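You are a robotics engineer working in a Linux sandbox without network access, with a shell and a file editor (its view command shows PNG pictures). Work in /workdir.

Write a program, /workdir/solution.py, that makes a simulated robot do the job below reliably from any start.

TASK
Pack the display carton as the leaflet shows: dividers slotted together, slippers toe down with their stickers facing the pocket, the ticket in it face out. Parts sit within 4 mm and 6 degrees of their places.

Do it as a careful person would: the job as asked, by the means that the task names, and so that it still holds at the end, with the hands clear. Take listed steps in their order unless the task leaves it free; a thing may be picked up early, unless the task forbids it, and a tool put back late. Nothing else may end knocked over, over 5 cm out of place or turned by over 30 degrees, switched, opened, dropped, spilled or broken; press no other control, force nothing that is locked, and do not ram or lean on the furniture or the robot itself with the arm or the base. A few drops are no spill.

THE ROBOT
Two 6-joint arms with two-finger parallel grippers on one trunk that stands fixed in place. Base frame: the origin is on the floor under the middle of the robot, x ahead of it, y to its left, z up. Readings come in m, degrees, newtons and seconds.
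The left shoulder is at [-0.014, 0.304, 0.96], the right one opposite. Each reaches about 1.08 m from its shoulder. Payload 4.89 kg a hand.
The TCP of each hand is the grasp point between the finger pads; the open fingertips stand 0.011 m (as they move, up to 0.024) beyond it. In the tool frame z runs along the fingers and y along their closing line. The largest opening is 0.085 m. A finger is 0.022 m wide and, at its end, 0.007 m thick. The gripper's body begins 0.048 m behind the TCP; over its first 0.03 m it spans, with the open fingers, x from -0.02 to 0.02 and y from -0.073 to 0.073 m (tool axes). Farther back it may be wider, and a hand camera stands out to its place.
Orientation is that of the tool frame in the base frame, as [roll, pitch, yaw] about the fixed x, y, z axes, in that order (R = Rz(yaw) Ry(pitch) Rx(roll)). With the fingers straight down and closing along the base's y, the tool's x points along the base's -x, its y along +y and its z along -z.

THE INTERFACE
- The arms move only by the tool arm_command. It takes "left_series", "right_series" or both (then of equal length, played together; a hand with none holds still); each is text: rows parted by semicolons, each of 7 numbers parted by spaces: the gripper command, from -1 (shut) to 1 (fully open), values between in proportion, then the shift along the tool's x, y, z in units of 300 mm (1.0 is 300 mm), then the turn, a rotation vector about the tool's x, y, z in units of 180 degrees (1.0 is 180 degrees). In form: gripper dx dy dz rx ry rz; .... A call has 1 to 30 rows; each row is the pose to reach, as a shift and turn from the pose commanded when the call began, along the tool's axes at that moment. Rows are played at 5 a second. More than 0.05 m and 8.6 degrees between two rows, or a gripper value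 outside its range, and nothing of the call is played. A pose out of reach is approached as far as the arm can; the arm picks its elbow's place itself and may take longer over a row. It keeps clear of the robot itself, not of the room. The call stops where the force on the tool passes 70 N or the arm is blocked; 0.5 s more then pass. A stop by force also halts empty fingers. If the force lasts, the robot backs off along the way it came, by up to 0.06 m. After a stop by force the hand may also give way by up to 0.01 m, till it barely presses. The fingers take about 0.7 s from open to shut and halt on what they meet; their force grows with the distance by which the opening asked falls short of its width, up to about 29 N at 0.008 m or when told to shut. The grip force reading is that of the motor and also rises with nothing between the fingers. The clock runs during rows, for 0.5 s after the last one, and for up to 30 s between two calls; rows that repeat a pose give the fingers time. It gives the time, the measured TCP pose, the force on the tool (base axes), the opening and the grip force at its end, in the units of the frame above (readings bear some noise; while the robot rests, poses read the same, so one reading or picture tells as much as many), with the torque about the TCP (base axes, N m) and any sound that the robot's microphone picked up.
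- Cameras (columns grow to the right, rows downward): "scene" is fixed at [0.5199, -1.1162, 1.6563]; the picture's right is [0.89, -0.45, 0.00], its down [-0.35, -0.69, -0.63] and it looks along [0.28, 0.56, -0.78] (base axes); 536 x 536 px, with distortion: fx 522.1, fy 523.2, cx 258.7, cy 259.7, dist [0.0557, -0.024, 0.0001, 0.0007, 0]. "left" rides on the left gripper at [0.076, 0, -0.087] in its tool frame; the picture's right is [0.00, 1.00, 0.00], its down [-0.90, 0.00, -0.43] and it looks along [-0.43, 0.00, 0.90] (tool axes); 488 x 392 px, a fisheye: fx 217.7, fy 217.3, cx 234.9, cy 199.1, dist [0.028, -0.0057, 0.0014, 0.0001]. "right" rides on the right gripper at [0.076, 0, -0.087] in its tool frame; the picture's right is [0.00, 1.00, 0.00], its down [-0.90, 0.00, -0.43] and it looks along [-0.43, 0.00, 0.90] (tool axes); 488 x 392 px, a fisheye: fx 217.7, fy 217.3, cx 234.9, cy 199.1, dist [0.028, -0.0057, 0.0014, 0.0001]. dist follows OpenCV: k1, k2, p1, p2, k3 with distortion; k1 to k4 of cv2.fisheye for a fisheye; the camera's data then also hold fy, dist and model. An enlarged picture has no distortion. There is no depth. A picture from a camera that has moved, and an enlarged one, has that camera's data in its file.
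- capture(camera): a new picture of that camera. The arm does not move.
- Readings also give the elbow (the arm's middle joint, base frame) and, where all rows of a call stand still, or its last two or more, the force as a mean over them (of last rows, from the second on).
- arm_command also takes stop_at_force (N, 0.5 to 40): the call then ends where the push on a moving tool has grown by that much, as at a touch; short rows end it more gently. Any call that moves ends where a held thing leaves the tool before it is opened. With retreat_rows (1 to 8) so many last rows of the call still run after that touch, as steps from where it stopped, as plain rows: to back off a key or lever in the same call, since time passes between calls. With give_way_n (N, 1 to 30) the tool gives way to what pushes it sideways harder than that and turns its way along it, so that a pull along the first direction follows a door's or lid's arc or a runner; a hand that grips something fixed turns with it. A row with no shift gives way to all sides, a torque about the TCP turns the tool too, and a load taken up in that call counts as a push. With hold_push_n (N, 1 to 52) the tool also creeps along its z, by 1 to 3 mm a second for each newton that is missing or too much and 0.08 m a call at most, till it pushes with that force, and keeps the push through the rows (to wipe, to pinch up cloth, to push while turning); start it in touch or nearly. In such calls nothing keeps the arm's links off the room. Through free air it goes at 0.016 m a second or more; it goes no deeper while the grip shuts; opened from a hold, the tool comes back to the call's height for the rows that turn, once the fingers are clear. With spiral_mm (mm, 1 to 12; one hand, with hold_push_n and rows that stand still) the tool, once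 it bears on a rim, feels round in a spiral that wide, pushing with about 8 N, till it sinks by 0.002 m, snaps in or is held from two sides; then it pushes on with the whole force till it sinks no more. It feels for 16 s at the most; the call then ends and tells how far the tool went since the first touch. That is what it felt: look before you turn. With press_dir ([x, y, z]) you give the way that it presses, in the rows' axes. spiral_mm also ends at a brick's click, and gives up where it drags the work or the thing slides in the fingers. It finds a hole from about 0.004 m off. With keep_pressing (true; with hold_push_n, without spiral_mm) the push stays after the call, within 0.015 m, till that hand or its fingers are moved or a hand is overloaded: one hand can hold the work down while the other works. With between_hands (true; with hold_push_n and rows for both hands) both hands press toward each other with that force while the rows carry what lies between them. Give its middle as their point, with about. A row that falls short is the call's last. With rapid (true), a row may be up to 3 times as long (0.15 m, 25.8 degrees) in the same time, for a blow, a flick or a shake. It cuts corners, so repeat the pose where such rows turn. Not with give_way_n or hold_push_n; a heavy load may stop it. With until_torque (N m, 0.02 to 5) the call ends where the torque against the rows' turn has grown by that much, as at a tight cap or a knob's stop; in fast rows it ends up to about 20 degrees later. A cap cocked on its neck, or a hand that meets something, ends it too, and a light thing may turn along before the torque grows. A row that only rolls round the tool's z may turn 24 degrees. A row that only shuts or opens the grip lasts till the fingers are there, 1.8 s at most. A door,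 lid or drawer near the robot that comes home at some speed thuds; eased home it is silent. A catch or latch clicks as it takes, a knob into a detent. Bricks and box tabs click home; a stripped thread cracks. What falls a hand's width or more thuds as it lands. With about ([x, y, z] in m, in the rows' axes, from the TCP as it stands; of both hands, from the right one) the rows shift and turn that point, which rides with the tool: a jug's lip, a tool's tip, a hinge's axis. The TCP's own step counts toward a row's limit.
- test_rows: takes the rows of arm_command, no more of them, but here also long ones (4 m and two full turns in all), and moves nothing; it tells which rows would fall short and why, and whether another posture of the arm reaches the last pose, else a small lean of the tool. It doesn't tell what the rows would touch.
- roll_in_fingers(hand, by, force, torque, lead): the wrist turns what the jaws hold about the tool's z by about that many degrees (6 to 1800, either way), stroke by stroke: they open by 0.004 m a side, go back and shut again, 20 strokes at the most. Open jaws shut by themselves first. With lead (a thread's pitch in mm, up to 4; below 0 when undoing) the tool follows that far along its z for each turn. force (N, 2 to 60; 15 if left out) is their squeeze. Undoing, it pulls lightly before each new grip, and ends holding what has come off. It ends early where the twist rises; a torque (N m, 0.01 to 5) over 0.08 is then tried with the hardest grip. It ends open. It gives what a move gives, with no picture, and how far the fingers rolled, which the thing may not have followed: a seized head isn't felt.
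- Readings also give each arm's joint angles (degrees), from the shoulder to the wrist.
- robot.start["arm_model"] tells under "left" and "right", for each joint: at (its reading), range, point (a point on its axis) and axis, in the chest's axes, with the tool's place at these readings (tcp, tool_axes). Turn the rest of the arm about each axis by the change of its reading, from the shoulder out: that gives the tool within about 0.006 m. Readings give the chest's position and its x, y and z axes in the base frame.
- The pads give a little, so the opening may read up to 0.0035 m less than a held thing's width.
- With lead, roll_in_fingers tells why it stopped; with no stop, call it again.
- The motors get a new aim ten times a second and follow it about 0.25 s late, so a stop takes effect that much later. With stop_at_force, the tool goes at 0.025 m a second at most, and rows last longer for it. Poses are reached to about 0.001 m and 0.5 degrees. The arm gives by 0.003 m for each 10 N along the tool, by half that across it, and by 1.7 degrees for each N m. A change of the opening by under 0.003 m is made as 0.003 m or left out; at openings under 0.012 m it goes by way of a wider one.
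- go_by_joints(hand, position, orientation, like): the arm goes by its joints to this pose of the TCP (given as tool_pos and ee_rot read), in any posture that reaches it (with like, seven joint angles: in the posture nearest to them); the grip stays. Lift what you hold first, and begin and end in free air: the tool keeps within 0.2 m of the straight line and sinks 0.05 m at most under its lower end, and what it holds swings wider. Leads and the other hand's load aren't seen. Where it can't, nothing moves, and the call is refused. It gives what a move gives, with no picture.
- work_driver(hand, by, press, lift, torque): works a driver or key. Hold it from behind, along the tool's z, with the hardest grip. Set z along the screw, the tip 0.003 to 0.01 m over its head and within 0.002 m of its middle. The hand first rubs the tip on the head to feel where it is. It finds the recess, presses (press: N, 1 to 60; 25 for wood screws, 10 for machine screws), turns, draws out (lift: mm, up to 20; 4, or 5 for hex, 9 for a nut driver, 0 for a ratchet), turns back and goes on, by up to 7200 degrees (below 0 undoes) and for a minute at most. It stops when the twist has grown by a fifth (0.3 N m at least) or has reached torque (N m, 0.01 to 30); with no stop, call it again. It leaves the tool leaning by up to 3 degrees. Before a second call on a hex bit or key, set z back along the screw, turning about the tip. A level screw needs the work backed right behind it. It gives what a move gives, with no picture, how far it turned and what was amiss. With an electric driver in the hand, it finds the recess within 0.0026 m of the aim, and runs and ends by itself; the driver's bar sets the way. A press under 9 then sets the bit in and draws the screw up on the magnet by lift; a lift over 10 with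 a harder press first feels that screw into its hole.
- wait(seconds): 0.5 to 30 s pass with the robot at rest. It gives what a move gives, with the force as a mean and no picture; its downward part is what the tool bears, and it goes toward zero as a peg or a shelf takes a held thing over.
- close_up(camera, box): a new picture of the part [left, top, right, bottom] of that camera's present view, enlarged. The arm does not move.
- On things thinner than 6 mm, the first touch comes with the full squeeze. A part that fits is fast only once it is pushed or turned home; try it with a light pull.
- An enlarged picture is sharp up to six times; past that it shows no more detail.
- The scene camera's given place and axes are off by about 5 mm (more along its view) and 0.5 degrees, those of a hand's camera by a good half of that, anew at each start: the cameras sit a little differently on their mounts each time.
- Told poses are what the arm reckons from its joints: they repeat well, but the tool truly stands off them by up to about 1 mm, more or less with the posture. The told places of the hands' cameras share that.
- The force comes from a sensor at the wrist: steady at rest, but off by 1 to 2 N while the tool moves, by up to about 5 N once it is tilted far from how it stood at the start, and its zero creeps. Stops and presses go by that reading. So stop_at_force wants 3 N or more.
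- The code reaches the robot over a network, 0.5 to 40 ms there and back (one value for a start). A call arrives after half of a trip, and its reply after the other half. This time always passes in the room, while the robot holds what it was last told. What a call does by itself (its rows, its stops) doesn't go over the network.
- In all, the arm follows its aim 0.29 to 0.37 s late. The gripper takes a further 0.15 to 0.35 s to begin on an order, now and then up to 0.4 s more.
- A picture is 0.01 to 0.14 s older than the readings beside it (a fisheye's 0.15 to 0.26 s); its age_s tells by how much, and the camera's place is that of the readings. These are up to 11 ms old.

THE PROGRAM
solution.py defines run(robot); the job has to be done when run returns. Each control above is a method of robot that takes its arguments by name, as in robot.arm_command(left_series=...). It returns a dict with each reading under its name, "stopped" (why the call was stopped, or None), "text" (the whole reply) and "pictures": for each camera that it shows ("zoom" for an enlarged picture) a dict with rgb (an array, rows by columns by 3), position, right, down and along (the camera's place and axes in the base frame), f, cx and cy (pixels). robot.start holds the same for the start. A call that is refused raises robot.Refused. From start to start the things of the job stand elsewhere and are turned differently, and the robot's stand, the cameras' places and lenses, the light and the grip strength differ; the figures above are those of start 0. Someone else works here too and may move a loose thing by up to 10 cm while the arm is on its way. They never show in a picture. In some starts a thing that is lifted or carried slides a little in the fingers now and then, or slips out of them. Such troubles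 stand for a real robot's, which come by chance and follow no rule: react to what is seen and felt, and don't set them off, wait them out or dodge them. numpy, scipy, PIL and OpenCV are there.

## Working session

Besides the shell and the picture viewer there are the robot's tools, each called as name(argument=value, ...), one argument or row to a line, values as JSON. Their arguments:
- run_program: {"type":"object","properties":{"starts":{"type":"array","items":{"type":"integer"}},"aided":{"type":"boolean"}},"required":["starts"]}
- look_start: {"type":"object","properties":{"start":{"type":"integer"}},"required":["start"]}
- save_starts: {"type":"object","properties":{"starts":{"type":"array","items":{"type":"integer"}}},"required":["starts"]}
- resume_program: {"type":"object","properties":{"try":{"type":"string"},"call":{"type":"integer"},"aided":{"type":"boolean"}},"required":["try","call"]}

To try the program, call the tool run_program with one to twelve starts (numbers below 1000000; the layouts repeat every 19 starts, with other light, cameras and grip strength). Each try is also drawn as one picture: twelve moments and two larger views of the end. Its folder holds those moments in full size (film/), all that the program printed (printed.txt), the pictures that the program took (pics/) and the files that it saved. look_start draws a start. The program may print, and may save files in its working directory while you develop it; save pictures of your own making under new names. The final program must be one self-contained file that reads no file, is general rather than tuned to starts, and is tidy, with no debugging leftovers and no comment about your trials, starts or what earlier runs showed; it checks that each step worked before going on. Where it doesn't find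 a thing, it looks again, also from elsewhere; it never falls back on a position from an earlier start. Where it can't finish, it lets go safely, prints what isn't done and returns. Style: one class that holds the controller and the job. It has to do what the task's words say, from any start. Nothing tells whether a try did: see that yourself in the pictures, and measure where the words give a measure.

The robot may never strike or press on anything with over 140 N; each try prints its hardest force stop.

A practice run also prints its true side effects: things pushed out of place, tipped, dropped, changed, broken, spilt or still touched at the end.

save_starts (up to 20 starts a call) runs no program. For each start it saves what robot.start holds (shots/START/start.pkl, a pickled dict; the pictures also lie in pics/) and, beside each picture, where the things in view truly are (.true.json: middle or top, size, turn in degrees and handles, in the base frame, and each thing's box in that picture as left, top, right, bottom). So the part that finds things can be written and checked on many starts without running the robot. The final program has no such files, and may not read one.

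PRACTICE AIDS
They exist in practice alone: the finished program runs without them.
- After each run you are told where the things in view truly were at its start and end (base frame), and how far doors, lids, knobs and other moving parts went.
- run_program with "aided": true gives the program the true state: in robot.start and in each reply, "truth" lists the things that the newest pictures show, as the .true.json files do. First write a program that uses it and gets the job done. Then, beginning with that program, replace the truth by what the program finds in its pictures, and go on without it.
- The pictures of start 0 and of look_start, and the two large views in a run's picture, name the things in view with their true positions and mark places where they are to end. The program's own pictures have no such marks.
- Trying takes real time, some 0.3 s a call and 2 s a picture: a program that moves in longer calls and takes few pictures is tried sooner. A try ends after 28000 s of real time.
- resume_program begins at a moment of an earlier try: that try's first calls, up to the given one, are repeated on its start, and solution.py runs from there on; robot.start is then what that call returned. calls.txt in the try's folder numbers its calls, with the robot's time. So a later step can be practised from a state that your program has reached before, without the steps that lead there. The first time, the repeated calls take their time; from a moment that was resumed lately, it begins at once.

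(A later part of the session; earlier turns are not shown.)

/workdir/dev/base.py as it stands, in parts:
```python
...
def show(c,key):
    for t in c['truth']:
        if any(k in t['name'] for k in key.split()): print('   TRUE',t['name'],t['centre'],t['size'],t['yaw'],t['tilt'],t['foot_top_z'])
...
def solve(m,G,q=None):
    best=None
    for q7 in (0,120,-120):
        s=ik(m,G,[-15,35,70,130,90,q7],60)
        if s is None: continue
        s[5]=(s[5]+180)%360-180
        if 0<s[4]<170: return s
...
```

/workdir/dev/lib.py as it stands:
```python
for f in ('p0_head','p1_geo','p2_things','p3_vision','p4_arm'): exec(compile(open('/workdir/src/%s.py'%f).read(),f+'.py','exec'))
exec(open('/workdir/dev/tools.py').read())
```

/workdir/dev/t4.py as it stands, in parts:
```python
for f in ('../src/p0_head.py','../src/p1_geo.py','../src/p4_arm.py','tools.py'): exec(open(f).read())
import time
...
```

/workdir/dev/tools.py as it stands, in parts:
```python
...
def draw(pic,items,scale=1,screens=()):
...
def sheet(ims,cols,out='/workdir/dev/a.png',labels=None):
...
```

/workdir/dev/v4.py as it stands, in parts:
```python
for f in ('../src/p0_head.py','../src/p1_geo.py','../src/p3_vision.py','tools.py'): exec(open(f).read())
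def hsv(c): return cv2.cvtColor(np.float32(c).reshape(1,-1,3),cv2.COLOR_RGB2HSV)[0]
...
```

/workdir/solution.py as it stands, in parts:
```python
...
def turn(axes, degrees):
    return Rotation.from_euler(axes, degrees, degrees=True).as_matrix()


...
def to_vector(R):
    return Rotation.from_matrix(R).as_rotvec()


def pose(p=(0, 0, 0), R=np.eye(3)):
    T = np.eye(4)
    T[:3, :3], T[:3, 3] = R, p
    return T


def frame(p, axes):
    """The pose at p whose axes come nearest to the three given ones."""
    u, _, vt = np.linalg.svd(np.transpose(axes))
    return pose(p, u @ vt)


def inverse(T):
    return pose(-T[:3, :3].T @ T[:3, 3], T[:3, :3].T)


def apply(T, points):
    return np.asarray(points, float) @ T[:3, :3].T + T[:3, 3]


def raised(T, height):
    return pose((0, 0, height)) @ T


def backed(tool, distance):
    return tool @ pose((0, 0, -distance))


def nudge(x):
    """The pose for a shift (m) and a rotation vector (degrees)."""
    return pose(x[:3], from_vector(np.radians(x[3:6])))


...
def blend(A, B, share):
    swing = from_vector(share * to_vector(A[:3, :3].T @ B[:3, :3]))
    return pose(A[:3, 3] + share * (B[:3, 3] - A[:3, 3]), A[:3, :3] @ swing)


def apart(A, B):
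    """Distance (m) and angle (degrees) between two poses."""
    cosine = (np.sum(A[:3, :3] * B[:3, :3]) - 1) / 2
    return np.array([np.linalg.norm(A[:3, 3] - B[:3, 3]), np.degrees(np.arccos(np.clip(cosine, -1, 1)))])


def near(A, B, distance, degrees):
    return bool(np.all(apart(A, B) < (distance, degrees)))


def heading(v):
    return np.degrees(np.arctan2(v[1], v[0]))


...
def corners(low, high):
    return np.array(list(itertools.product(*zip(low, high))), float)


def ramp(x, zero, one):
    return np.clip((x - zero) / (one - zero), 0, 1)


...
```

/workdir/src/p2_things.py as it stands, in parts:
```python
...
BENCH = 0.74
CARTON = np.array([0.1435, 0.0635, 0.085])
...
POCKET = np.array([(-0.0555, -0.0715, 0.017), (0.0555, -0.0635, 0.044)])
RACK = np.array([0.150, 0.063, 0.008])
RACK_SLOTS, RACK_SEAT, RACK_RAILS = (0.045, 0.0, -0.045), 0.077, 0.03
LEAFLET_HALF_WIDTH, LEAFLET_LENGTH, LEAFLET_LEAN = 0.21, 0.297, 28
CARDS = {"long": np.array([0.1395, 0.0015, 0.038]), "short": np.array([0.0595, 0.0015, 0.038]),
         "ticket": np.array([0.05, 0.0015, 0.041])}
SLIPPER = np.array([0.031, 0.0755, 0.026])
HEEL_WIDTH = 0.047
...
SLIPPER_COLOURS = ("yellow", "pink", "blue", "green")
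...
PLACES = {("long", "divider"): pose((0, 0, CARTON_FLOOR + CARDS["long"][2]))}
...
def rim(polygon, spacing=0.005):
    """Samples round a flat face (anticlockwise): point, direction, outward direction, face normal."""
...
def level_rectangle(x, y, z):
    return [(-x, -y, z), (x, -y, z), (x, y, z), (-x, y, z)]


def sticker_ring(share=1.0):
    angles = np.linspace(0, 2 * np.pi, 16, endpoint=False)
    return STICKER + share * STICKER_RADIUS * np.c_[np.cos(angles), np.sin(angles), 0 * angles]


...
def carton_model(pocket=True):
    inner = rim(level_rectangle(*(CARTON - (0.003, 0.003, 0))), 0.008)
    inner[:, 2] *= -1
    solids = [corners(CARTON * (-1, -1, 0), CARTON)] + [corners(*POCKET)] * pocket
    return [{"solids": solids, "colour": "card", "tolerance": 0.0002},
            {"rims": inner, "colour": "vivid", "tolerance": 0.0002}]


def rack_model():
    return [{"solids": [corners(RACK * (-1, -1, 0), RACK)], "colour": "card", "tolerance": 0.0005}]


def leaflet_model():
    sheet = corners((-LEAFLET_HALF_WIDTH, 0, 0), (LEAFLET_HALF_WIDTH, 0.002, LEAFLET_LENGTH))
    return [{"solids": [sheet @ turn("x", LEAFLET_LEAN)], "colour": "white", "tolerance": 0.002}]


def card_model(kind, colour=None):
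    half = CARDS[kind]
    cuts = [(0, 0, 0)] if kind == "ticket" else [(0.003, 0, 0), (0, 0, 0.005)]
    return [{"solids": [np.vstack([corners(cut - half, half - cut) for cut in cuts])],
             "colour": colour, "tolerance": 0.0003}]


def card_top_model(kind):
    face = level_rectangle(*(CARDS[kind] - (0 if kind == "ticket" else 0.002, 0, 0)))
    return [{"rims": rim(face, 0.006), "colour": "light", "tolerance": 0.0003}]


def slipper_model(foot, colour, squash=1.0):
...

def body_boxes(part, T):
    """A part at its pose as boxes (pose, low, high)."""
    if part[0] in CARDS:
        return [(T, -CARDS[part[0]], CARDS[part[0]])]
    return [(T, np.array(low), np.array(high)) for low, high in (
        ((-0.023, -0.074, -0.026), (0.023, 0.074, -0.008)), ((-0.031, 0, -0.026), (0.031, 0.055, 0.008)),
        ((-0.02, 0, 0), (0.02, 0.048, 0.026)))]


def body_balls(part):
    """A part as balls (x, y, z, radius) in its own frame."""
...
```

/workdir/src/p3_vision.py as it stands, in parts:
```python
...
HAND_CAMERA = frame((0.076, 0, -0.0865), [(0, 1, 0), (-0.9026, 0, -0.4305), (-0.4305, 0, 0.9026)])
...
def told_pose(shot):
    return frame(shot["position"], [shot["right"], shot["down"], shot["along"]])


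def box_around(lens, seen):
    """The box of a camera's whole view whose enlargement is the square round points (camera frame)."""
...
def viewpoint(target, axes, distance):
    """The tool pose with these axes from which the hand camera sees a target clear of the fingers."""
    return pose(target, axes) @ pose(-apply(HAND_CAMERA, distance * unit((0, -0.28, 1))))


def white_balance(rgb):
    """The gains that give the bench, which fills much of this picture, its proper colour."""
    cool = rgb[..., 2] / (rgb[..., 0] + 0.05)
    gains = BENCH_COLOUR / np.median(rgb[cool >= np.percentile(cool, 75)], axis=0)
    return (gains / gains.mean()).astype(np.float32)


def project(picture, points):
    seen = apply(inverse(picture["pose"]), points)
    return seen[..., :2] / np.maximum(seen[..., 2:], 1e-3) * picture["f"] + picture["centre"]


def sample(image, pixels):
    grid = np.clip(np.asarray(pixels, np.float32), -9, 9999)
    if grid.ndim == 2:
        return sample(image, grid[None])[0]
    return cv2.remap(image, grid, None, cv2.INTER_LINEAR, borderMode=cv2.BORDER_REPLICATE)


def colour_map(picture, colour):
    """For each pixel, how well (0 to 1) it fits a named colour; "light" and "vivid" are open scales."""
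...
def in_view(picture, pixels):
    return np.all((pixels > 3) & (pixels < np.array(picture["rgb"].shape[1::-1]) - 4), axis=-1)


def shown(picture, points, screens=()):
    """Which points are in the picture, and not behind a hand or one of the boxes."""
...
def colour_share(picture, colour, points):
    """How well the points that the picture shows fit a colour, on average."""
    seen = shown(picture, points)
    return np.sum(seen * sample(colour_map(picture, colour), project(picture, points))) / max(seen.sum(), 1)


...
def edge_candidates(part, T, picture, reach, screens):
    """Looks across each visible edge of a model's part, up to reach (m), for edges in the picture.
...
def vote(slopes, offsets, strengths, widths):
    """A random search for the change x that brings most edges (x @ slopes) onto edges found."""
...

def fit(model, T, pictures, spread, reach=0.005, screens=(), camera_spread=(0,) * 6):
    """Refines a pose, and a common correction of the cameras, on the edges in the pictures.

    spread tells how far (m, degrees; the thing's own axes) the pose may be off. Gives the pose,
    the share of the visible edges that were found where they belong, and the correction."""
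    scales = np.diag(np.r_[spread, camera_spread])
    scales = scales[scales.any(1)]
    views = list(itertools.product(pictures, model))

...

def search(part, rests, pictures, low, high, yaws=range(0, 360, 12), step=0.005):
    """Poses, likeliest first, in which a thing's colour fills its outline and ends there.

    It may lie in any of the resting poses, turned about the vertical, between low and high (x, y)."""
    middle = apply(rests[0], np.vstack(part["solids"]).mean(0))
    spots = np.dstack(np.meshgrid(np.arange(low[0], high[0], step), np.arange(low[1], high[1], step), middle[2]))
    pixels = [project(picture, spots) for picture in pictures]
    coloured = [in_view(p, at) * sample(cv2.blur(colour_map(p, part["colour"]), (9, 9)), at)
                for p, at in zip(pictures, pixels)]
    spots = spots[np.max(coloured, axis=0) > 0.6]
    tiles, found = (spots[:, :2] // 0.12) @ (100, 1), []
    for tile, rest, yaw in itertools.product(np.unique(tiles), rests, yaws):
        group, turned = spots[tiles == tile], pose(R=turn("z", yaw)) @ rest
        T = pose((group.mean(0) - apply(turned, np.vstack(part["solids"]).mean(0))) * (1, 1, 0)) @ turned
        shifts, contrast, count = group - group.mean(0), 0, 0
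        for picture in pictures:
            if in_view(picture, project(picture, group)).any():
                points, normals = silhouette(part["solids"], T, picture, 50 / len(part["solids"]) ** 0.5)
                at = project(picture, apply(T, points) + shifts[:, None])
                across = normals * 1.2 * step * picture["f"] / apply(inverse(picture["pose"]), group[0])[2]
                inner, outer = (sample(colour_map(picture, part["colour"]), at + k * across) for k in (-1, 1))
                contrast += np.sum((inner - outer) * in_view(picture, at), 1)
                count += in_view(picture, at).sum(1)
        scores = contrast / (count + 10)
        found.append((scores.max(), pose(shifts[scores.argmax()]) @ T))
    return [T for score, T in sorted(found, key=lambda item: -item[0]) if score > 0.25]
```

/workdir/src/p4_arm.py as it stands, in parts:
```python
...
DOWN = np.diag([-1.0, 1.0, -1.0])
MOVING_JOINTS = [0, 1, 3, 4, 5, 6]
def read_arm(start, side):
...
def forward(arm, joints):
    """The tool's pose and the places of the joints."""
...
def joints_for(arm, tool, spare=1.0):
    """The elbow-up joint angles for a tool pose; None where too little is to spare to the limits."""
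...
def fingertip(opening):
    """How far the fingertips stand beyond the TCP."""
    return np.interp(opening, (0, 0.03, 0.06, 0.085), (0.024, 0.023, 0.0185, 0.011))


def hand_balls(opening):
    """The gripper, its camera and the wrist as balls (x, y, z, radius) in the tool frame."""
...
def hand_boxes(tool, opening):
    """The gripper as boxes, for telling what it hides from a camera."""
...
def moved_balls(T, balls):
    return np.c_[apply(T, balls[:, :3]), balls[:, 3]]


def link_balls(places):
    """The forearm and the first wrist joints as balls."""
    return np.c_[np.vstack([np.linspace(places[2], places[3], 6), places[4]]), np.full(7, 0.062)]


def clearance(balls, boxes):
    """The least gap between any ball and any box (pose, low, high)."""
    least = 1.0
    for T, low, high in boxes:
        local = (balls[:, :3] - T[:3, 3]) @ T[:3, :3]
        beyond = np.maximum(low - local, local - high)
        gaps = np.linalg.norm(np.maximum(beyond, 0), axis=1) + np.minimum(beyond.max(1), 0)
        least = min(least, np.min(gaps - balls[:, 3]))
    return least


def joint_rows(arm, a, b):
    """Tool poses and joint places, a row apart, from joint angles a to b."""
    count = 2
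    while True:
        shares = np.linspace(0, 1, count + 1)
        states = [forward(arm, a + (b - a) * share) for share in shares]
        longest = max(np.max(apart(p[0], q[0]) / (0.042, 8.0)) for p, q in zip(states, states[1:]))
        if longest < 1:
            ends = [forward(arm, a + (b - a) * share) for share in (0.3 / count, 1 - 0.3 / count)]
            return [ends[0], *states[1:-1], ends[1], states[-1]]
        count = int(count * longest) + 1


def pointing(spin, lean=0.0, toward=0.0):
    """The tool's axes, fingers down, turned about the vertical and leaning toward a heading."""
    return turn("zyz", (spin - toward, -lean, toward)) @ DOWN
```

View /workdir/dev/a.png

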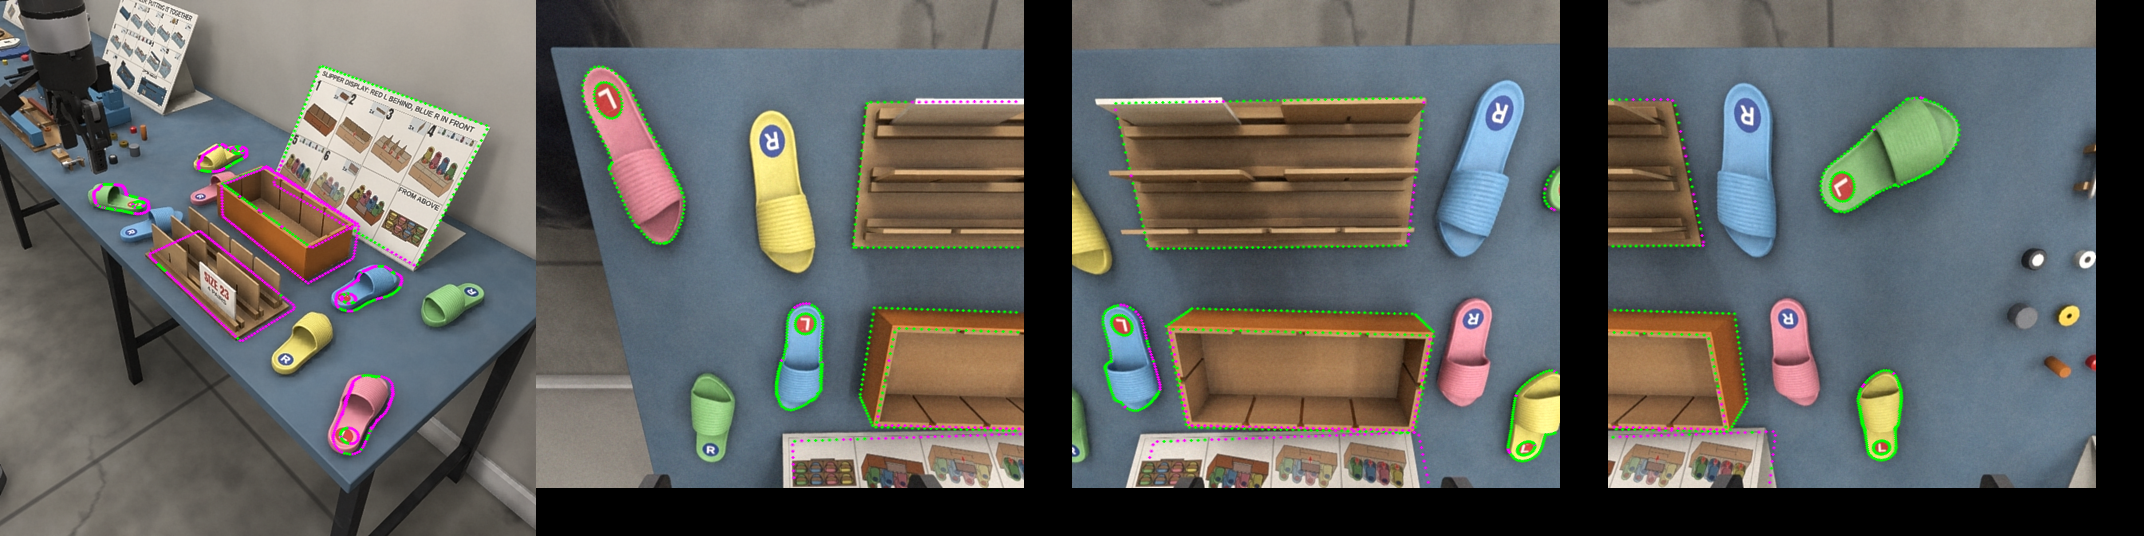

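```bash
cd /workdir && python3 - <<'E'
s=open('src/p3_vision.py').read()
a=s.index('def fit('); b=s.index('def search(')
s=s[:a]+'''def fit(model, T, pictures, spread, reach=0.005, screens=(), camera="scene", play=(0.0007, 0.0007, 0, 0, 0, 0)):
    """Refines a thing's pose, and the place of one camera, on the edges in the pictures.

    spread and play tell how far (m, degrees; own axes) thing and camera may be off. Gives the pose,
    the share of the visible edges that were found where they belong, and the camera's correction."""
    scales = np.diag(np.r_[spread, play])
    scales = scales[scales.any(1)]

    def unpack(x):
        correction = nudge(x @ scales[:, 6:])
        views = [{**p, "pose": p["pose"] @ correction} if p["camera"] == camera else p for p in pictures]
        return T @ nudge(x @ scales[:, :6]), list(itertools.product(views, model)), correction

    def places(x, edges):
        thing, views, _ = unpack(x)
        return np.concatenate([np.sum(normals * project(picture, apply(thing, points)), 1)
                               for (picture, _), (points, normals, _) in zip(views, edges)])

    x = np.zeros(len(scales))
    for stage, radius in enumerate((reach, min(reach, 0.004), 0.002)):
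        thing, views, _ = unpack(x)
        edges = [edge_candidates(part, thing, p, radius + part["tolerance"], screens) for p, part in views]
        table = np.vstack([found for _, _, found in edges])
        if len(table) < 8:
            return T, 0.0, np.eye(4)
        (grain, noise), strengths, at = table[:, :2].T, table[:, 7:], places(x, edges)
        offsets = table[:, 2:7] - at[:, None]
        slopes = np.array([places(x + 1e-3 * step, edges) - at for step in np.eye(len(x))]) / 1e-3
        change = np.zeros(len(x))
        if stage == 0:
            change = vote(slopes, offsets, strengths, np.geomspace(np.maximum(0.2 * reach / grain, noise), noise, 5))
        for softness in (3, 2, 2, 2):
            misses = (offsets - (change @ slopes)[:, None]) / noise[:, None]
            weights = ramp(strengths, 0.1, 0.5) / (1 + (misses / softness) ** 2) ** 2
            miss, pull = misses[np.arange(len(misses)), weights.argmax(1)], 0.3 * weights.max(1) * slopes / noise
            change += np.linalg.solve(pull @ (slopes / noise).T + np.eye(len(x)), pull @ miss - x - change)
        x += change
    agreed = np.any((strengths > 0.2) & (np.abs(misses) < 2.2), axis=1)
    thing, _, correction = unpack(x)
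    return thing, agreed.sum() / max(len(agreed), 20), correction


'''+s[b:]
open('src/p3_vision.py','w').write(s)
s=open('src/p4_arm.py').read()
a=s.index('def clearance('); b=s.index('def joint_rows(')
s=s[:a]+'''def clearance(balls, boxes):
    """The least gap between the boxes (pose, low, high) and a set of balls, or each of several sets."""
    least = np.ones(balls.shape[:-2])
    for T, low, high in boxes:
        local = (balls[..., :3] - T[:3, 3]) @ T[:3, :3]
        beyond = np.maximum(low - local, local - high)
        gaps = np.linalg.norm(np.maximum(beyond, 0), axis=-1) + np.minimum(beyond.max(-1), 0)
        least = np.minimum(least, np.min(gaps - balls[..., 3], axis=-1))
    return least


'''+s[b:]
s+='''
def heel_grasp(slant, skew=0.0):
    """The tool in a slipper's frame, gripping the sides of the heel and slanted toward the toe."""
    lowest = 0.003 + 0.011 * np.sin(np.radians(slant)) - SLIPPER[2]
    return backed(pose((0, -0.035, lowest), turn("z", skew) @ pointing(-90, slant, 90)), fingertip(0.03))

'''
open('src/p4_arm.py','w').write(s)
E
cat > src/p5_control.py <<'E'

# ---------------------------------------------------------------- controller and job

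ON_BENCH = pose((0, 0, BENCH))
WORK_AREA = np.array([(0.55, -1.0), (1.2, 0.16)])
WIDE, FOR_HEEL, FOR_CARD, SHUT = 0.085, 0.07, 0.022, 0.0
LEVEL_SPREAD = (0.007, 0.007, 0.0005, 0, 0, 4)
TOE_SHIFT, TOE_LEAN, FLOOR_GAP = 0.0005, 1.5, 0.0005


class Setback(Exception):
    """A step did not work; the job looks again and retries."""


class Packer:
    def __init__(self, robot):
        self.robot, self.reading = robot, dict(robot.start)
        self.arms = {side: read_arm(robot.start, side) for side in ("left", "right")}
        self.asked = {side: WIDE for side in self.arms}
        self.lenses = robot.start["pictures"]
        self.mounts = {camera: np.eye(4) for camera in self.lenses}
        self.gains = {}
        self.overview = []
        self.carton = self.rack = self.leaflet = None
        self.loose = {}     # part: pose in the room
        self.packed = {}    # part: pose in the carton
        self.held = {}      # part: pose in the right hand

    # ------------------------------------------------------------ moving

    def tool(self, side="right"):
        return pose(self.reading[side + "_tool_pos"], turn("xyz", self.reading[side + "_ee_rot"]))

    def opening(self, side="right"):
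        return self.reading[side + "_opening"]

    def joint_places(self, side):
        return forward(self.arms[side], np.array(self.reading[side + "_joint angles"])[MOVING_JOINTS])[1]

    def play(self, poses, side="right", **options):
        """Plays tool poses as rows. Gives the reason for a stop, or None."""
        origin = self.tool(side)
        for first in range(0, len(poses), 30):
            steps = [inverse(origin) @ goal for goal in poses[first:first + 30]]
            rows = [np.r_[2 * self.asked[side] / WIDE - 1, step[:3, 3] / 0.3, to_vector(step[:3, :3]) / np.pi]
                    for step in steps]
            series = "; ".join(" ".join(f"{number:.6f}" for number in row) for row in rows)
            self.reading.update(self.robot.arm_command(**{side + "_series": series}, **options))
            if self.reading["stopped"]:
                return self.reading["stopped"]
            origin = origin @ steps[-1]
        return None

    def line(self, *goals, side="right", pace=0.03, **options):
        """Moves straight from goal to goal. Gives the reason for a stop, or None."""
        poses = [self.tool(side)]
        for goal in goals:
            count = int(np.max(apart(poses[-1], goal) / (pace, 6))) + 1
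            poses += [blend(poses[-1], goal, share / count) for share in [*range(1, count), count - 0.25, count]]
        return self.play(poses[1:] + poses[-1:], side, **options)

    def grip(self, opening, side="right"):
        self.asked[side] = opening
        if self.play([self.tool(side)], side):
            self.play([self.tool(side)] * 4, side)

    def obstacles(self, *without):
        """All that is known to stand in the way, as boxes, less the named things."""
        things = {"bench": [(np.eye(4), (0.55, -1.2, 0), (1.5, 1.5, BENCH))],
                  "unseen": [(ON_BENCH, (0.6, WORK_AREA[1, 1] + 0.1, 0), (1.5, 1.5, 0.15))]}
        if self.leaflet is not None:
            things["leaflet"] = [(self.leaflet @ pose(R=turn("x", -LEAFLET_LEAN)), (-LEAFLET_HALF_WIDTH, -0.003, 0),
                                  (LEAFLET_HALF_WIDTH, 0.1, LEAFLET_LENGTH))]
        if self.rack is not None:
            things["rack"] = [(self.rack, RACK * (-1, -1, 0), RACK),
                              (self.rack, (-0.141, -0.057, 0), (0.141, 0.057, RACK_RAILS))]
        if self.carton is not None:
            things["carton"] = [(self.carton, CARTON * (-1, -1, 0), CARTON), (self.carton, *POCKET)]
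            things.update({part: body_boxes(part, self.carton @ T) for part, T in self.packed.items()})
        things.update({part: body_boxes(part, T) for part, T in self.loose.items()})
        return [box for name, boxes in things.items() if name not in without for box in boxes]

    def room_for(self, tools, opening, boxes, side="right"):
        """The least gap that hand and arm keep to the boxes at these poses; -1 if one is out of reach."""
        balls = []
        for tool in tools:
            joints = joints_for(self.arms[side], tool)
            if joints is None:
                return -1
            balls += [moved_balls(tool, hand_balls(opening)), link_balls(forward(self.arms[side], joints)[1])]
        return clearance(np.vstack(balls), boxes)

    def travel(self, goal, side="right"):
        """Goes to a pose by the joints, lifting the arm as little as keeps it clear."""
        arm, boxes = self.arms[side], self.obstacles()
        start, end = joints_for(arm, self.tool(side), 0), joints_for(arm, goal, 0.5)
        if start is None or end is None:
            raise Setback("a pose is out of reach")
        loads = [moved_balls(T, body_balls(part)) for part, T in self.held.items() if side == "right"]
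        hand = np.vstack([hand_balls(self.opening(side)), hand_balls(self.asked[side]), *loads])
        shoulder = np.eye(6)[1]
        for first, last in sorted(itertools.product((0, 3, 6, 10, 15, 24), repeat=2), key=sum):
            stops = [start, start - first * shoulder, end - last * shoulder, end]
            rows = [forward(arm, start)] + [row for a, b in itertools.pairwise(stops) if np.any(a != b)
                                            for row in joint_rows(arm, a, b)]
            gaps = clearance(np.array([np.vstack([moved_balls(T, hand), link_balls(p)]) for T, p in rows]), boxes)
            way = np.cumsum([0] + [apart(a, b) @ (1, 0.001) for (a, _), (b, _) in itertools.pairwise(rows)])
            needed = np.minimum(gaps[0] + 0.15 * way, gaps[-1] + 0.15 * (way[-1] - way)).clip(max=0.028) - 0.006
            if np.all(gaps >= needed):
                break
        else:
            raise Setback("there is no free way")
        stopped = self.play([T for T, _ in rows[1:]] + [goal], side)
        if stopped or not near(self.tool(side), goal, 0.006, 3):
            raise Setback(f"the arm did not arrive ({stopped})")

    # ------------------------------------------------------------ looking

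    def picture(self, points, camera="right"):
        """An enlarged picture of the part of a camera's view that holds the points."""
        lens = self.lenses[camera]
        eye = told_pose(lens) if camera == "scene" else self.tool(camera) @ HAND_CAMERA
        box = box_around(lens, apply(inverse(eye @ self.mounts[camera]), points))
        shot = self.robot.close_up(camera=camera, box=box)["pictures"]["zoom"]
        rgb = shot["rgb"].astype(np.float32) / 255
        if camera not in self.gains:
            self.gains[camera] = white_balance(rgb)
        hands = hand_boxes(self.tool(), self.opening()) + hand_boxes(self.tool("left"), self.opening("left"))
        hands += [(pose(ball[:3]), -ball[3], ball[3]) for ball in link_balls(self.joint_places("right"))]
        return {"camera": camera, "rgb": rgb * self.gains[camera], "pose": told_pose(shot) @ self.mounts[camera],
                "f": shot["f"], "centre": np.array([shot["cx"], shot["cy"]]), "hands": hands, "maps": {}}

    def view(self, points, distance, spin=0, lean=0):
        """Takes the hand camera to where it sees the points, and takes a picture."""
        target = points.mean(0)
        outward = heading(target - self.arms["right"]["points"][0])
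        for more, farther in itertools.product((0, 10, 20, 30, 40), (0, 0.05, 0.1)):
            tool = viewpoint(target, pointing(spin + outward, lean + more, outward), distance + farther)
            if self.room_for([tool], WIDE, self.obstacles()) > 0.025:
                self.travel(tool)
                return self.picture(points)
        raise Setback("there is no place to look from")

    def survey(self):
        """Pictures of the whole work area, each time from somewhat different places."""
        shift = 0.04 * np.sin(self.reading["t"]) if self.overview else 0
        self.overview = [self.view(corners((0.58, y - 0.2, BENCH), (1.1, y + 0.2, BENCH)), 0.46, spin, 5)
                         for y, spin in ((-0.72 + shift, 20), (-0.42 + shift, 0), (-0.12 + shift, -20))]

    def best_match(self, name, model, guesses, pictures, least):
        fits = [fit(model, T, pictures, LEVEL_SPREAD, 0.014) for T in guesses[:10]]
        T, quality, _ = max(fits, key=lambda result: result[1], default=(None, 0, None))
        if quality < least:
            raise Setback(f"the {name} is not found")
        return T

    def carton_points(self):
        return apply(self.carton, corners(-CARTON * (1, 1, 0) - (0.015, 0.015, 0), CARTON + 0.015))

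    def find_carton(self):
        model = carton_model(pocket=False)
        guesses = search(model[0], [ON_BENCH], self.overview, *WORK_AREA, range(-178, 0, 8))
        self.carton = self.best_match("carton", model, guesses, self.overview, 0.5)
        front = self.view(self.carton_points(), 0.25, 0, 28)
        self.carton = self.best_match("carton", model, [self.carton], [front], 0.5)
        lettering = [(side * x, -CARTON[1], z) for side in (-1, 1)
                     for x in np.linspace(0.07, 0.125, 30) for z in np.linspace(0.034, 0.058, 12)]
        if colour_share(front, "orange", apply(self.carton, lettering)) > 0.8:
            self.carton = self.carton @ pose(R=turn("z", 180))
        return front

    def follow_carton(self, picture):
        """Updates the carton's pose from a picture in which it should be where it was."""
        screens = self.obstacles("bench", "carton", "leaflet")
        screens += [box for part, T in self.held.items() for box in body_boxes(part, self.tool() @ T)]
        T, quality, _ = fit(carton_model(), self.carton, [picture], (0.003, 0.003, 0, 0, 0, 1.5), 0.008, screens)
        if quality < 0.5:
            raise Setback("the carton is not where it was")
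        self.carton = T

    def calibrate(self, camera, pictures, spread, reach, play):
        self.carton, quality, correction = fit(carton_model(), self.carton, pictures, spread, reach, (), camera, play)
        if quality < 0.6:
            raise Setback(f"the {camera} camera's views of the carton do not agree")
        self.mounts[camera] = self.mounts[camera] @ correction
        return correction

    def find_cards(self):
        """Reads which card stands in which seat of the rack."""
        points = apply(self.rack, corners((-0.155, -0.06, 0.04), (0.155, 0.06, 0.09)))
        pictures = [self.view(points, 0.25, -90), self.view(points, 0.24, 0, 18)]
        missing = [part for part in PLACES if part[0] in CARDS and part not in self.packed]
        middle = [{"rims": rim(level_rectangle(0.016, 0.0015, 0), 0.002), "colour": "light", "tolerance": 0.0003}]
        for y in RACK_SLOTS:
            top = self.rack @ pose((0, y, RACK[2] + 2 * CARDS["long"][2]))
            unbroken = fit(middle, top, pictures, (0, 0.002, 0, 0, 0, 0), 0.004)[1] > 0.4
            for x in (0,) if unbroken else (RACK_SEAT, -RACK_SEAT):
                face = apply(top, corners((x - 0.04, 0, -0.006), (x + 0.04, 0, 0)))
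                kind = "long" if unbroken else "short" if colour_share(pictures[1], "card", face) > 0.5 else "ticket"
                seat = self.rack @ pose((x, y, RACK[2] + CARDS[kind][2]))
                T, quality, _ = fit(card_top_model(kind), seat, pictures, (0.005, 0.002, 0.0005, 0, 0, 1), 0.008)
                part = next((part for part in missing if part[0] == kind), None)
                if part and quality > 0.55:
                    self.loose[part] = T
                    missing.remove(part)

    def find_slippers(self):
        screens = self.obstacles("bench", "leaflet")
        for part in PLACES:
            if part[0] not in CARDS and part not in self.packed and part not in self.loose:
                model = slipper_model(*part)
                guesses = search(model[0], [raised(ON_BENCH, SLIPPER[2])], self.overview, *WORK_AREA)
                fits = [fit(model, T, self.overview, LEVEL_SPREAD, 0.014, screens) for T in guesses[:12]]
                for T, quality, _ in sorted(fits, key=lambda result: -result[1]):
                    if quality > 0.7 and read_sticker(T, self.overview, screens) == part[0]:
                        self.loose[part] = T
                        break

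    def set_up(self):
        """Finds all things, and how the cameras sit on their mounts."""
        self.travel(pose((0.45, 0.5, 1.1), DOWN), "left")
        scene = self.picture(corners((*WORK_AREA[0], BENCH), (*WORK_AREA[1], BENCH + 0.15)), "scene")
        guesses = search(leaflet_model()[0], [ON_BENCH], [scene], *WORK_AREA, range(-122, -57, 4), 0.01)
        self.leaflet = self.best_match("leaflet", leaflet_model(), guesses, [scene], 0.35)
        self.survey()
        pictures = [self.find_carton()] + [self.view(self.carton_points(), 0.3, spin, 15) for spin in (70, -70)]
        correction = self.calibrate("right", pictures, (0.005, 0.005, 0, 0, 0, 2), 0.008, (0.003,) * 3 + (0.3,) * 3)
        for picture in self.overview:
            picture["pose"] = picture["pose"] @ correction
        guesses = search(rack_model()[0], [ON_BENCH], self.overview, *WORK_AREA, range(-178, 0, 8))
        guesses = [T for T in guesses if apart(T, self.carton)[0] > 0.12]
        self.rack = self.best_match("rack", rack_model(), guesses, self.overview, 0.5)
        self.find_cards()
        pictures = [self.picture(self.carton_points(), "scene")]
        scene["pose"] = scene["pose"] @ self.calibrate("scene", pictures, (0,) * 6, 0.035, (0.006,) * 3 + (0.5,) * 3)
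        self.leaflet = self.best_match("leaflet", leaflet_model(), [self.leaflet], [scene, *self.overview], 0.3)
        self.find_slippers()

    # ------------------------------------------------------------ taking

    def close_on(self, part, tool, least, most):
        """Moves in on a loose part, shuts the fingers and checks that they hold something of its width."""
        if self.line(tool, stop_at_force=8) and not near(self.tool(), tool, 0.004, 3):
            raise Setback("the fingers met something on their way in")
        self.grip(SHUT)
        T = self.loose.pop(part)
        if not least < self.opening() < most:
            raise Setback("the fingers did not get hold of it")
        self.held[part] = inverse(tool) @ T

    def take_card(self, part):
        kind, T = part[0], self.loose[part]
        place = self.carton @ PLACES[part]
        along, over = {"long": (0.02, 0), "short": (0.025, 0), "ticket": (0, 0.009)}[kind]
        grasps = [pose(R=turn("z", spin)) @ pose((-along, 0, CARDS[kind][2] + over), pointing(0, slant))
                  for slant in (0, 10, 20, -10, -20) for spin in (0, 180)]
        boxes = self.obstacles("carton", part, *self.packed)
        grasp = next((G for G in grasps if self.room_for([raised(at @ G, up) for at in (T, place) for up in (0, 0.1)],
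                                                         FOR_CARD, boxes) > 0.003), None)
        if grasp is None:
            raise Setback("there is no way to grip it")
        self.asked["right"] = FOR_CARD
        self.travel(raised(T @ grasp, 0.05))
        self.close_on(part, T @ grasp, 0.001, 0.006)
        if self.line(raised(T @ grasp, 0.1), pace=0.02):
            raise Setback("it did not come up")

    def packing_grasp(self, part, T):
        """A heel grasp (slant, skew) by which a slipper lying so can be put into its cell, or None."""
        place, boxes = self.carton @ PLACES[part], self.obstacles(part)
        for slant, skew in itertools.product((45, 52, 38, 60, 31), (0, 3, -3, 6, -6, 9, -9)):
            grasp = heel_grasp(slant, skew)
            if self.room_for([T @ grasp, backed(T @ grasp, 0.035), backed(T @ grasp, 0.07)], FOR_HEEL, boxes) > 0.002:
                tool = place @ heel_grasp(slant)
                if self.room_for([tool, backed(tool, 0.07), raised(tool, 0.17)], 0.03, boxes) > 0.004:
                    return slant, skew
        return None

    def approach_slipper(self, part, grasp):
        """Goes before a slipper and looks whether it still lies as it did."""
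        T = self.loose[part]
        self.travel(backed(T @ grasp, 0.07))
        picture = self.picture(apply(T, corners(-SLIPPER - 0.01, SLIPPER + 0.01)))
        seen, quality, _ = fit(slipper_model(*part), T, [picture], LEVEL_SPREAD, 0.012, self.obstacles("bench", part))
        if quality < 0.65:
            del self.loose[part]
            raise Setback("it is not where it was")
        self.loose[part] = seen
        return near(seen, T, 0.006, 3)

    def free_spots(self):
        """Points with bare bench, or only slippers, all round them."""
        ring = np.array([turn("z", a) @ (r, 0, 0) for a in range(0, 360, 12) for r in (0.02, 0.045, 0.065, 0.085)])
        spots = np.array([(x, y, BENCH) for x in np.arange(0.66, 0.93, 0.03) for y in np.arange(-0.84, 0.02, 0.03)])
        points = spots[:, None] + ring
        bare = [in_view(p, project(p, points)) * sample(colour_map(p, colour), project(p, points))
                for p in self.overview for colour in ("bench", *SLIPPER_COLOURS)]
        return spots[np.mean(np.max(bare, axis=0) > 0.5, axis=1) > 0.92]

    def relay_slipper(self, part):
        """Lays a slipper down anew, so that its heel can be gripped."""
        T, boxes = self.loose[part], self.obstacles(part)
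        grasps = []
        for roll, slant, spin in itertools.product((0, 12, -12, 24, -24, 35, -35), (0, 20, -20, 40, -40), (90, -90)):
            axes = turn("y", roll) @ pointing(spin, slant, 90)
            grasp = backed(pose((0, 0.022, -0.005 + 0.0002 * abs(roll)), axes), 0.006)
            if self.room_for([T @ grasp, backed(T @ grasp, 0.07), raised(T @ grasp, 0.04)], WIDE, boxes) > 0.002:
                grasps.append(grasp)
        others = self.obstacles(part, "bench")
        targets = [pose(spot + (0, 0, SLIPPER[2]), turn("z", yaw)) for spot in self.free_spots()
                   for yaw in range(-180, 1, 20)]
        for target in sorted(targets if grasps else [], key=lambda target: apart(T, target) @ (1, 0.0005)):
            if clearance(moved_balls(target, body_balls(part)), others) > 0.02 and self.packing_grasp(part, target) == (45, 0):
                grasp = next((G for G in grasps if self.room_for(
                    [target @ G, backed(target @ G, 0.07), raised(target @ G, 0.04)], WIDE, others) > 0.008), None)
                if grasp is not None:
                    break
        else:
            raise Setback("there is no way to grip it")
        self.asked["right"] = WIDE
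        if self.approach_slipper(part, grasp):
            self.close_on(part, self.loose[part] @ grasp, 0.015, 0.064)
            self.line(raised(self.tool(), 0.04))
            self.travel(raised(target @ grasp, 0.04))
            self.line(raised(target @ grasp, 0.001), stop_at_force=5)
            self.release(WIDE)
            self.loose[part] = target
            self.line(backed(self.tool(), 0.07))

    def take_slipper(self, part):
        for _ in range(5):
            choice = self.packing_grasp(part, self.loose[part])
            if choice is None:
                self.relay_slipper(part)
                continue
            self.asked["right"] = FOR_HEEL
            if self.approach_slipper(part, heel_grasp(*choice)):
                self.close_on(part, self.loose[part] @ heel_grasp(*choice), 0.018, 0.048)
                self.held[part] = inverse(heel_grasp(choice[0])) @ pose((0, 0.003, 0))
                if self.line(raised(self.tool(), 0.04)):
                    raise Setback("it did not come up")
                return
        raise Setback("its heel cannot be gripped")

    # ------------------------------------------------------------ putting in

    def release(self, opening):
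        self.grip(opening)
        self.held.clear()

    def measure_held(self, part):
        """Above the carton: measures how the part sits in the fingers, and where the carton is."""
        T, half = self.tool() @ self.held[part], CARDS.get(part[0], SLIPPER) + 0.015
        points = apply(T, corners(-half, half))
        pictures = [self.picture(np.vstack([points, self.carton_points()])), self.picture(points, "scene")]
        if part[0] in CARDS:
            model, spread = card_model(part[0]), (0.004, 0.0005, 0.005, 0.5, 3, 0.5)
        else:
            pictures.append(self.picture(points))
            model, spread = slipper_model(*part, self.opening() / HEEL_WIDTH), (0.003, 0.001, 0.004, 2, 3, 2)
        T, quality, _ = fit(moved_model(self.held[part], model), self.tool(), pictures, spread, 0.018)
        if quality < 0.55:
            raise Setback("it does not sit in the fingers as it should")
        self.held[part] = inverse(self.tool()) @ T @ self.held[part]
        self.follow_carton(pictures[0])

    def put_in(self, part):
        """Lowers the held part into its place and lets go."""
        place = PLACES[part]
        if part[0] in CARDS:
            depth = 0.045 if part[0] == "ticket" else 0.085
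            hover, way = 0.105, [raised(place, depth + 0.004), raised(place, -0.001)]
        else:
            side = 1 if part[0] == "left" else -1
            place = pose((side * TOE_SHIFT, 0, FLOOR_GAP)) @ place @ pose(R=turn("z", side * TOE_LEAN))
            hover, way = 0.17, [pose((0, -0.004, 0.088)) @ place, pose((0, -0.003, 0.045)) @ place,
                                raised(place, 0.02), place]
        self.travel(raised(self.carton @ place, hover) @ inverse(self.held[part]))
        self.measure_held(part)
        tools = [self.carton @ T @ inverse(self.held[part]) for T in (raised(way[0], 0.012), *way)]
        stopped = self.line(*tools[:2]) or self.line(*tools[2:], stop_at_force=4)
        if not near(self.tool(), tools[-1], 0.004, 3):
            raise Setback(f"it did not go all the way in ({stopped})")
        self.release({"long": FOR_CARD, "short": FOR_CARD, "ticket": 0.015}.get(part[0], 0.062))
        self.packed[part] = PLACES[part]
        self.line(backed(self.tool(), 0.07), pace=0.02)

    def misplacement(self, part, pictures):
        """How far (m, degrees) a packed part is seen to be from its place."""
        T = self.carton @ PLACES[part]
        screens = self.obstacles("bench", "carton", "leaflet", part)
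        screens.append((self.carton, CARTON * (-1, -1, 0), CARTON - (0, 0, 0.007)))
        if part[0] in ("long", "short"):
            model, spread = card_top_model(part[0]), (0.001, 0.001, 0.003, 0, 1, 0.5)
        elif part[0] == "ticket":
            model, spread = card_model("ticket"), (0.002, 0.002, 0.003, 3, 1, 1)
            screens.append((self.carton, *POCKET))
        else:
            model, spread = slipper_model(*part), (0.003, 0.002, 0.002, 2, 2, 3)
        seen, quality, _ = fit(model, T, pictures, spread, 0.012, screens)
        if quality < 0.45:
            raise Setback("it is not seen in its place")
        self.packed[part] = inverse(self.carton) @ seen
        return apart(seen, T)

    def pack_part(self, part):
        if part[0] in CARDS:
            self.take_card(part)
        else:
            self.take_slipper(part)
        self.put_in(part)
        points = np.vstack([self.carton_points(), apply(self.carton @ PLACES[part], (0, -0.09, 0))])
        pictures = [self.picture(points), self.picture(points, "scene")]
        self.follow_carton(pictures[0])
        self.misplacement(part, pictures)

    def pack(self):
        self.set_up()
        for part in PLACES:
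            self.pack_part(part)


def run(robot):
    Packer(robot).pack()
E
python3 - <<'E'
s=open('/workdir/src/p2_things.py').read()
s=s.replace('''def body_boxes(''','''def moved_model(T, model):
    """The same model, told in another frame."""
    return [{**part, "solids": [apply(T, solid) for solid in part["solids"]]} if "solids" in part else
            {**part, "rims": part["rims"] @ T[:3, :3].T + np.outer((1, 0, 0, 0), T[:3, 3])} for part in model]


def body_boxes(''')
open('/workdir/src/p2_things.py','w').write(s)
s=open('/workdir/src/p3_vision.py').read()
s+='''
def colours_at(pictures, points, screens=()):
    """The colours of the points in all the pictures that show them."""
    return np.vstack([sample(p["rgb"], project(p, points))[shown(p, points, screens)] for p in pictures])


def read_sticker(T, pictures, screens=()):
    """Which foot a slipper is for, by its red or dark blue sticker; None where neither is seen."""
    red, green, blue = colours_at(pictures, apply(T, sticker_ring(0.8)), screens).T
    if np.sum(red > 1.75 * np.maximum(green, blue)) > 0.3 * len(red):
        return "left"
    return "right" if np.sum(blue > 1.33 * np.maximum(red, green)) > 0.3 * len(red) else None

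'''
open('/workdir/src/p3_vision.py','w').write(s)
E
cat > dev/debug.py <<'E'

# ---- development harness (not part of the final program)
import pickle as _pk, sys as _sys, time as _time, traceback as _tb
np.set_printoptions(precision=1, suppress=True, linewidth=200)
_out=open('out.txt','w'); _pics=[]; _fits=[]; _cur=[None]; _calls=[0]; _truth={}
def _log(*a): print('%5.0f c%d'%(_cur[0].reading['t'],_calls[0]),*a,file=_out,flush=True)
def _six(D): return np.r_[D[:3,3]*1000,np.degrees(to_vector(D[:3,:3]))]
_fit=fit
def fit(model,T,pictures,spread,reach=0.005,screens=(),*a):
    r=_fit(model,T,pictures,spread,reach,screens,*a); f=_sys._getframe(1)
    name=f.f_code.co_name
    _fits.append(dict(name=name,model=model,T=T,pics=[(p['id'],p['pose']) for p in pictures],args=(spread,reach,screens,*a),result=r))
    _log('  fit',len(_fits)-1,name,'q %.2f'%r[1],_six(inverse(T)@r[0]),'cam',_six(r[2]),[p['id'] for p in pictures])
    return r
class _Link:
    def __init__(s,robot): s.r=robot; s.start=robot.start; s.Refused=robot.Refused
    def __getattr__(s,name):
        def call(**kw):
            _calls[0]+=1; r=getattr(s.r,name)(**kw)
            if r.get('truth'): _truth['now']=r['truth']
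            if r.get('stopped'): _log('STOP',r['stopped'][:90],r.get('right_force'),r.get('right_opening'))
            if 'sound' in r.get('text','') or 'thud' in r.get('text',''): _log('SOUND',[l for l in r['text'].split('\n') if 'sound' in l or 'thud' in l])
            return r
        return call
def _wrap(name):
    g=getattr(Packer,name)
    def f(s,*a,**k):
        _log(name,*[x for x in a if isinstance(x,(str,tuple,float))]); t=_time.process_time()
        try: r=g(s,*a,**k)
        except Setback as e: _log('SETBACK in',name,e); raise
        if name=='misplacement': _log('PLACED',a[0],_six(pose(s.packed[a[0]][:3,3]-PLACES[a[0]][:3,3],s.packed[a[0]][:3,:3]@PLACES[a[0]][:3,:3].T)))
        if name=='close_on': _log('  opening %.1f'%(s.opening()*1000),s.reading['right_grasp_force'])
        if name=='pack_part': _states.append((_calls[0],_pk.dumps({k:v for k,v in s.__dict__.items() if k not in('robot','reading','overview')}),[(p['id'],p['pose']) for p in s.overview]))
        if _time.process_time()-t>8: _log('  cpu',name,round(_time.process_time()-t))
        return r
    setattr(Packer,name,f)
_states=[]
for _n,_v in list(vars(Packer).items()):
    if callable(_v) and _n not in 'tool opening joint_places play line grip obstacles room_for picture carton_points packing_grasp __init__ best_match free_spots view follow_carton travel pack'.split(): _wrap(_n)
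_picture=Packer.picture
def _pic(s,*a,**k):
    p=_picture(s,*a,**k); p['id']=len(_pics)
    _pics.append({**p,'rgb':cv2.imencode('.png',np.round(p['rgb']/s.gains[p['camera']]*255).astype(np.uint8))[1],'gain':s.gains[p['camera']],'maps':{},'truth':_truth.get('now'),'tool':s.tool(),'opening':s.opening(),'tag':_sys._getframe(1).f_code.co_name})
    return p
Packer.picture=_pic
def job(p): p.pack()
def run(robot):
    p=Packer(_Link(robot)); _cur[0]=p
    try: job(p)
    except Exception: _tb.print_exc(file=_out); print('EXC',_tb.format_exc()[-150:])
    _out.close(); _pk.dump(dict(pics=_pics,fits=_fits,states=_states,start={k:v for k,v in robot.start.items()}),open('log.pkl','wb'))
E
cat > build.sh <<'E'
#!/bin/bash
# build.sh [extra files]  -> solution.py
cd /workdir; cat src/p[0-9]_*.py "$@" > solution.py; python3 -c "import ast;ast.parse(open('solution.py').read())"; wc -l solution.py
E
chmod +x build.sh; ./build.sh dev/debug.py
cat >> dev/tools.py <<'E'
def load(run):
    D=pickle.load(open(glob.glob('/workdir/runs/%s*/log.pkl'%run)[0] if '/' not in run else run,'rb')); return D
def getpic(D,i,T=None):
    p=dict(D['pics'][i]); p['rgb']=cv2.imdecode(p['rgb'],1).astype(np.float32)/255*p['gain']; p['maps']={}
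    if T is not None: p['pose']=T
    return p
E
cat > dev/show.py <<'E'
# show.py run scale cols items...   item: fN (fit), pN (picture)
exec(open('/workdir/dev/lib.py').read())
D=load(sys.argv[1]); sc=float(sys.argv[2]); ims=[];lab=[]
for a in sys.argv[4:]:
    if a[0]=='p': ims.append(draw(getpic(D,int(a[1:])),[],sc)); lab.append(a)
    else:
        f=D['fits'][int(a[1:])]
        for i,T in f['pics']:
            p=getpic(D,i,T)
            if p['camera']==(f['args'][3] if len(f['args'])>3 else 'scene'): p['pose']=T@f['result'][2]
            ims.append(draw(p,[(f['model'],f['result'][0])],sc,f['args'][2])); lab.append('%s p%d %s %.2f'%(a,i,f['name'],f['result'][1]))
sheet(ims,int(sys.argv[3]),labels=lab)
E
```

```text
1075 solution.py
```

run_program(
  starts=[0],
  aided=true,
)

```text
start 0: the program ran to its end; ended at 250 s after 129 calls; force stops 0; side effects: none; picture: runs/013_start0/film.png
truly, at the start (base frame, m): display carton middle [0.912, -0.486, 0.782], turned -76.0 degrees; long divider middle [0.738, -0.47, 0.786], turned -90.0 degrees; size ticket middle [0.648, -0.547, 0.789], turned -90.0 degrees; short divider middle [0.693, -0.393, 0.786], turned -90.0 degrees; short divider middle [0.693, -0.547, 0.786], turned -90.0 degrees; short divider middle [0.648, -0.393, 0.786], turned -90.0 degrees; left yellow toddler slipper middle [0.995, -0.104, 0.766], turned 106.0 degrees; right yellow toddler slipper middle [0.711, -0.688, 0.766], turned -86.0 degrees; left pink toddler slipper middle [0.696, -0.821, 0.766], turned -77.0 degrees; right pink toddler slipper middle [0.9, -0.258, 0.766], turned 71.0 degrees; left blue toddler slipper middle [0.899, -0.699, 0.766], turned -93.0 degrees; right blue toddler slipper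 middle [0.724, -0.268, 0.766], turned -91.0 degrees; left green toddler slipper middle [0.724, -0.132, 0.766], turned 70.0 degrees; right green toddler slipper middle [0.911, -0.831, 0.766], turned -58.0 degrees; hinge pin middle [0.679, 0.11, 0.757], turned -90.0 degrees; cartridge fuse middle [0.675, 0.184, 0.759], turned -90.0 degrees
truly, at the end (base frame, m): display carton middle [0.91, -0.488, 0.782], turned -76.0 degrees; long divider middle [0.914, -0.488, 0.782], turned -76.0 degrees; size ticket middle [0.648, -0.547, 0.789], turned -90.0 degrees; short divider middle [0.913, -0.488, 0.782], turned 14.0 degrees; short divider middle [0.897, -0.421, 0.782], turned 13.0 degrees; short divider middle [0.93, -0.555, 0.782], turned 14.0 degrees; left yellow toddler slipper middle [0.926, -0.036, 0.766], turned -1.0 degrees; right yellow toddler slipper middle [0.711, -0.688, 0.766], turned -86.0 degrees; left pink toddler slipper middle [0.933, -0.452, 0.819], turned 105.0 degrees; right pink toddler slipper middle [0.9, -0.258, 0.766], turned 71.0 degrees; left blue toddler slipper middle [0.95, -0.519, 0.819], turned 106.0 degrees; right blue toddler slipper middle [0.724, -0.268, 0.766], turned -91.0 degrees; left green toddler slipper middle [0.965, -0.586, 0.818], turned 102.0 degrees; right green toddler slipper middle [0.911, -0.831, 0.766], turned -58.0 degrees; fuse cap middle [0.835, 0.07, 0.754], turned -90.0 degrees; leaflet middle [1.127, -0.482, 0.873], turned -89.0 degrees
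EXC ^^^^^^^^^^
  File "solution.py", line 887, in approach_slipper
    raise Setback("it is not where it was")
<run_path>.Setback: it is not where it was
```

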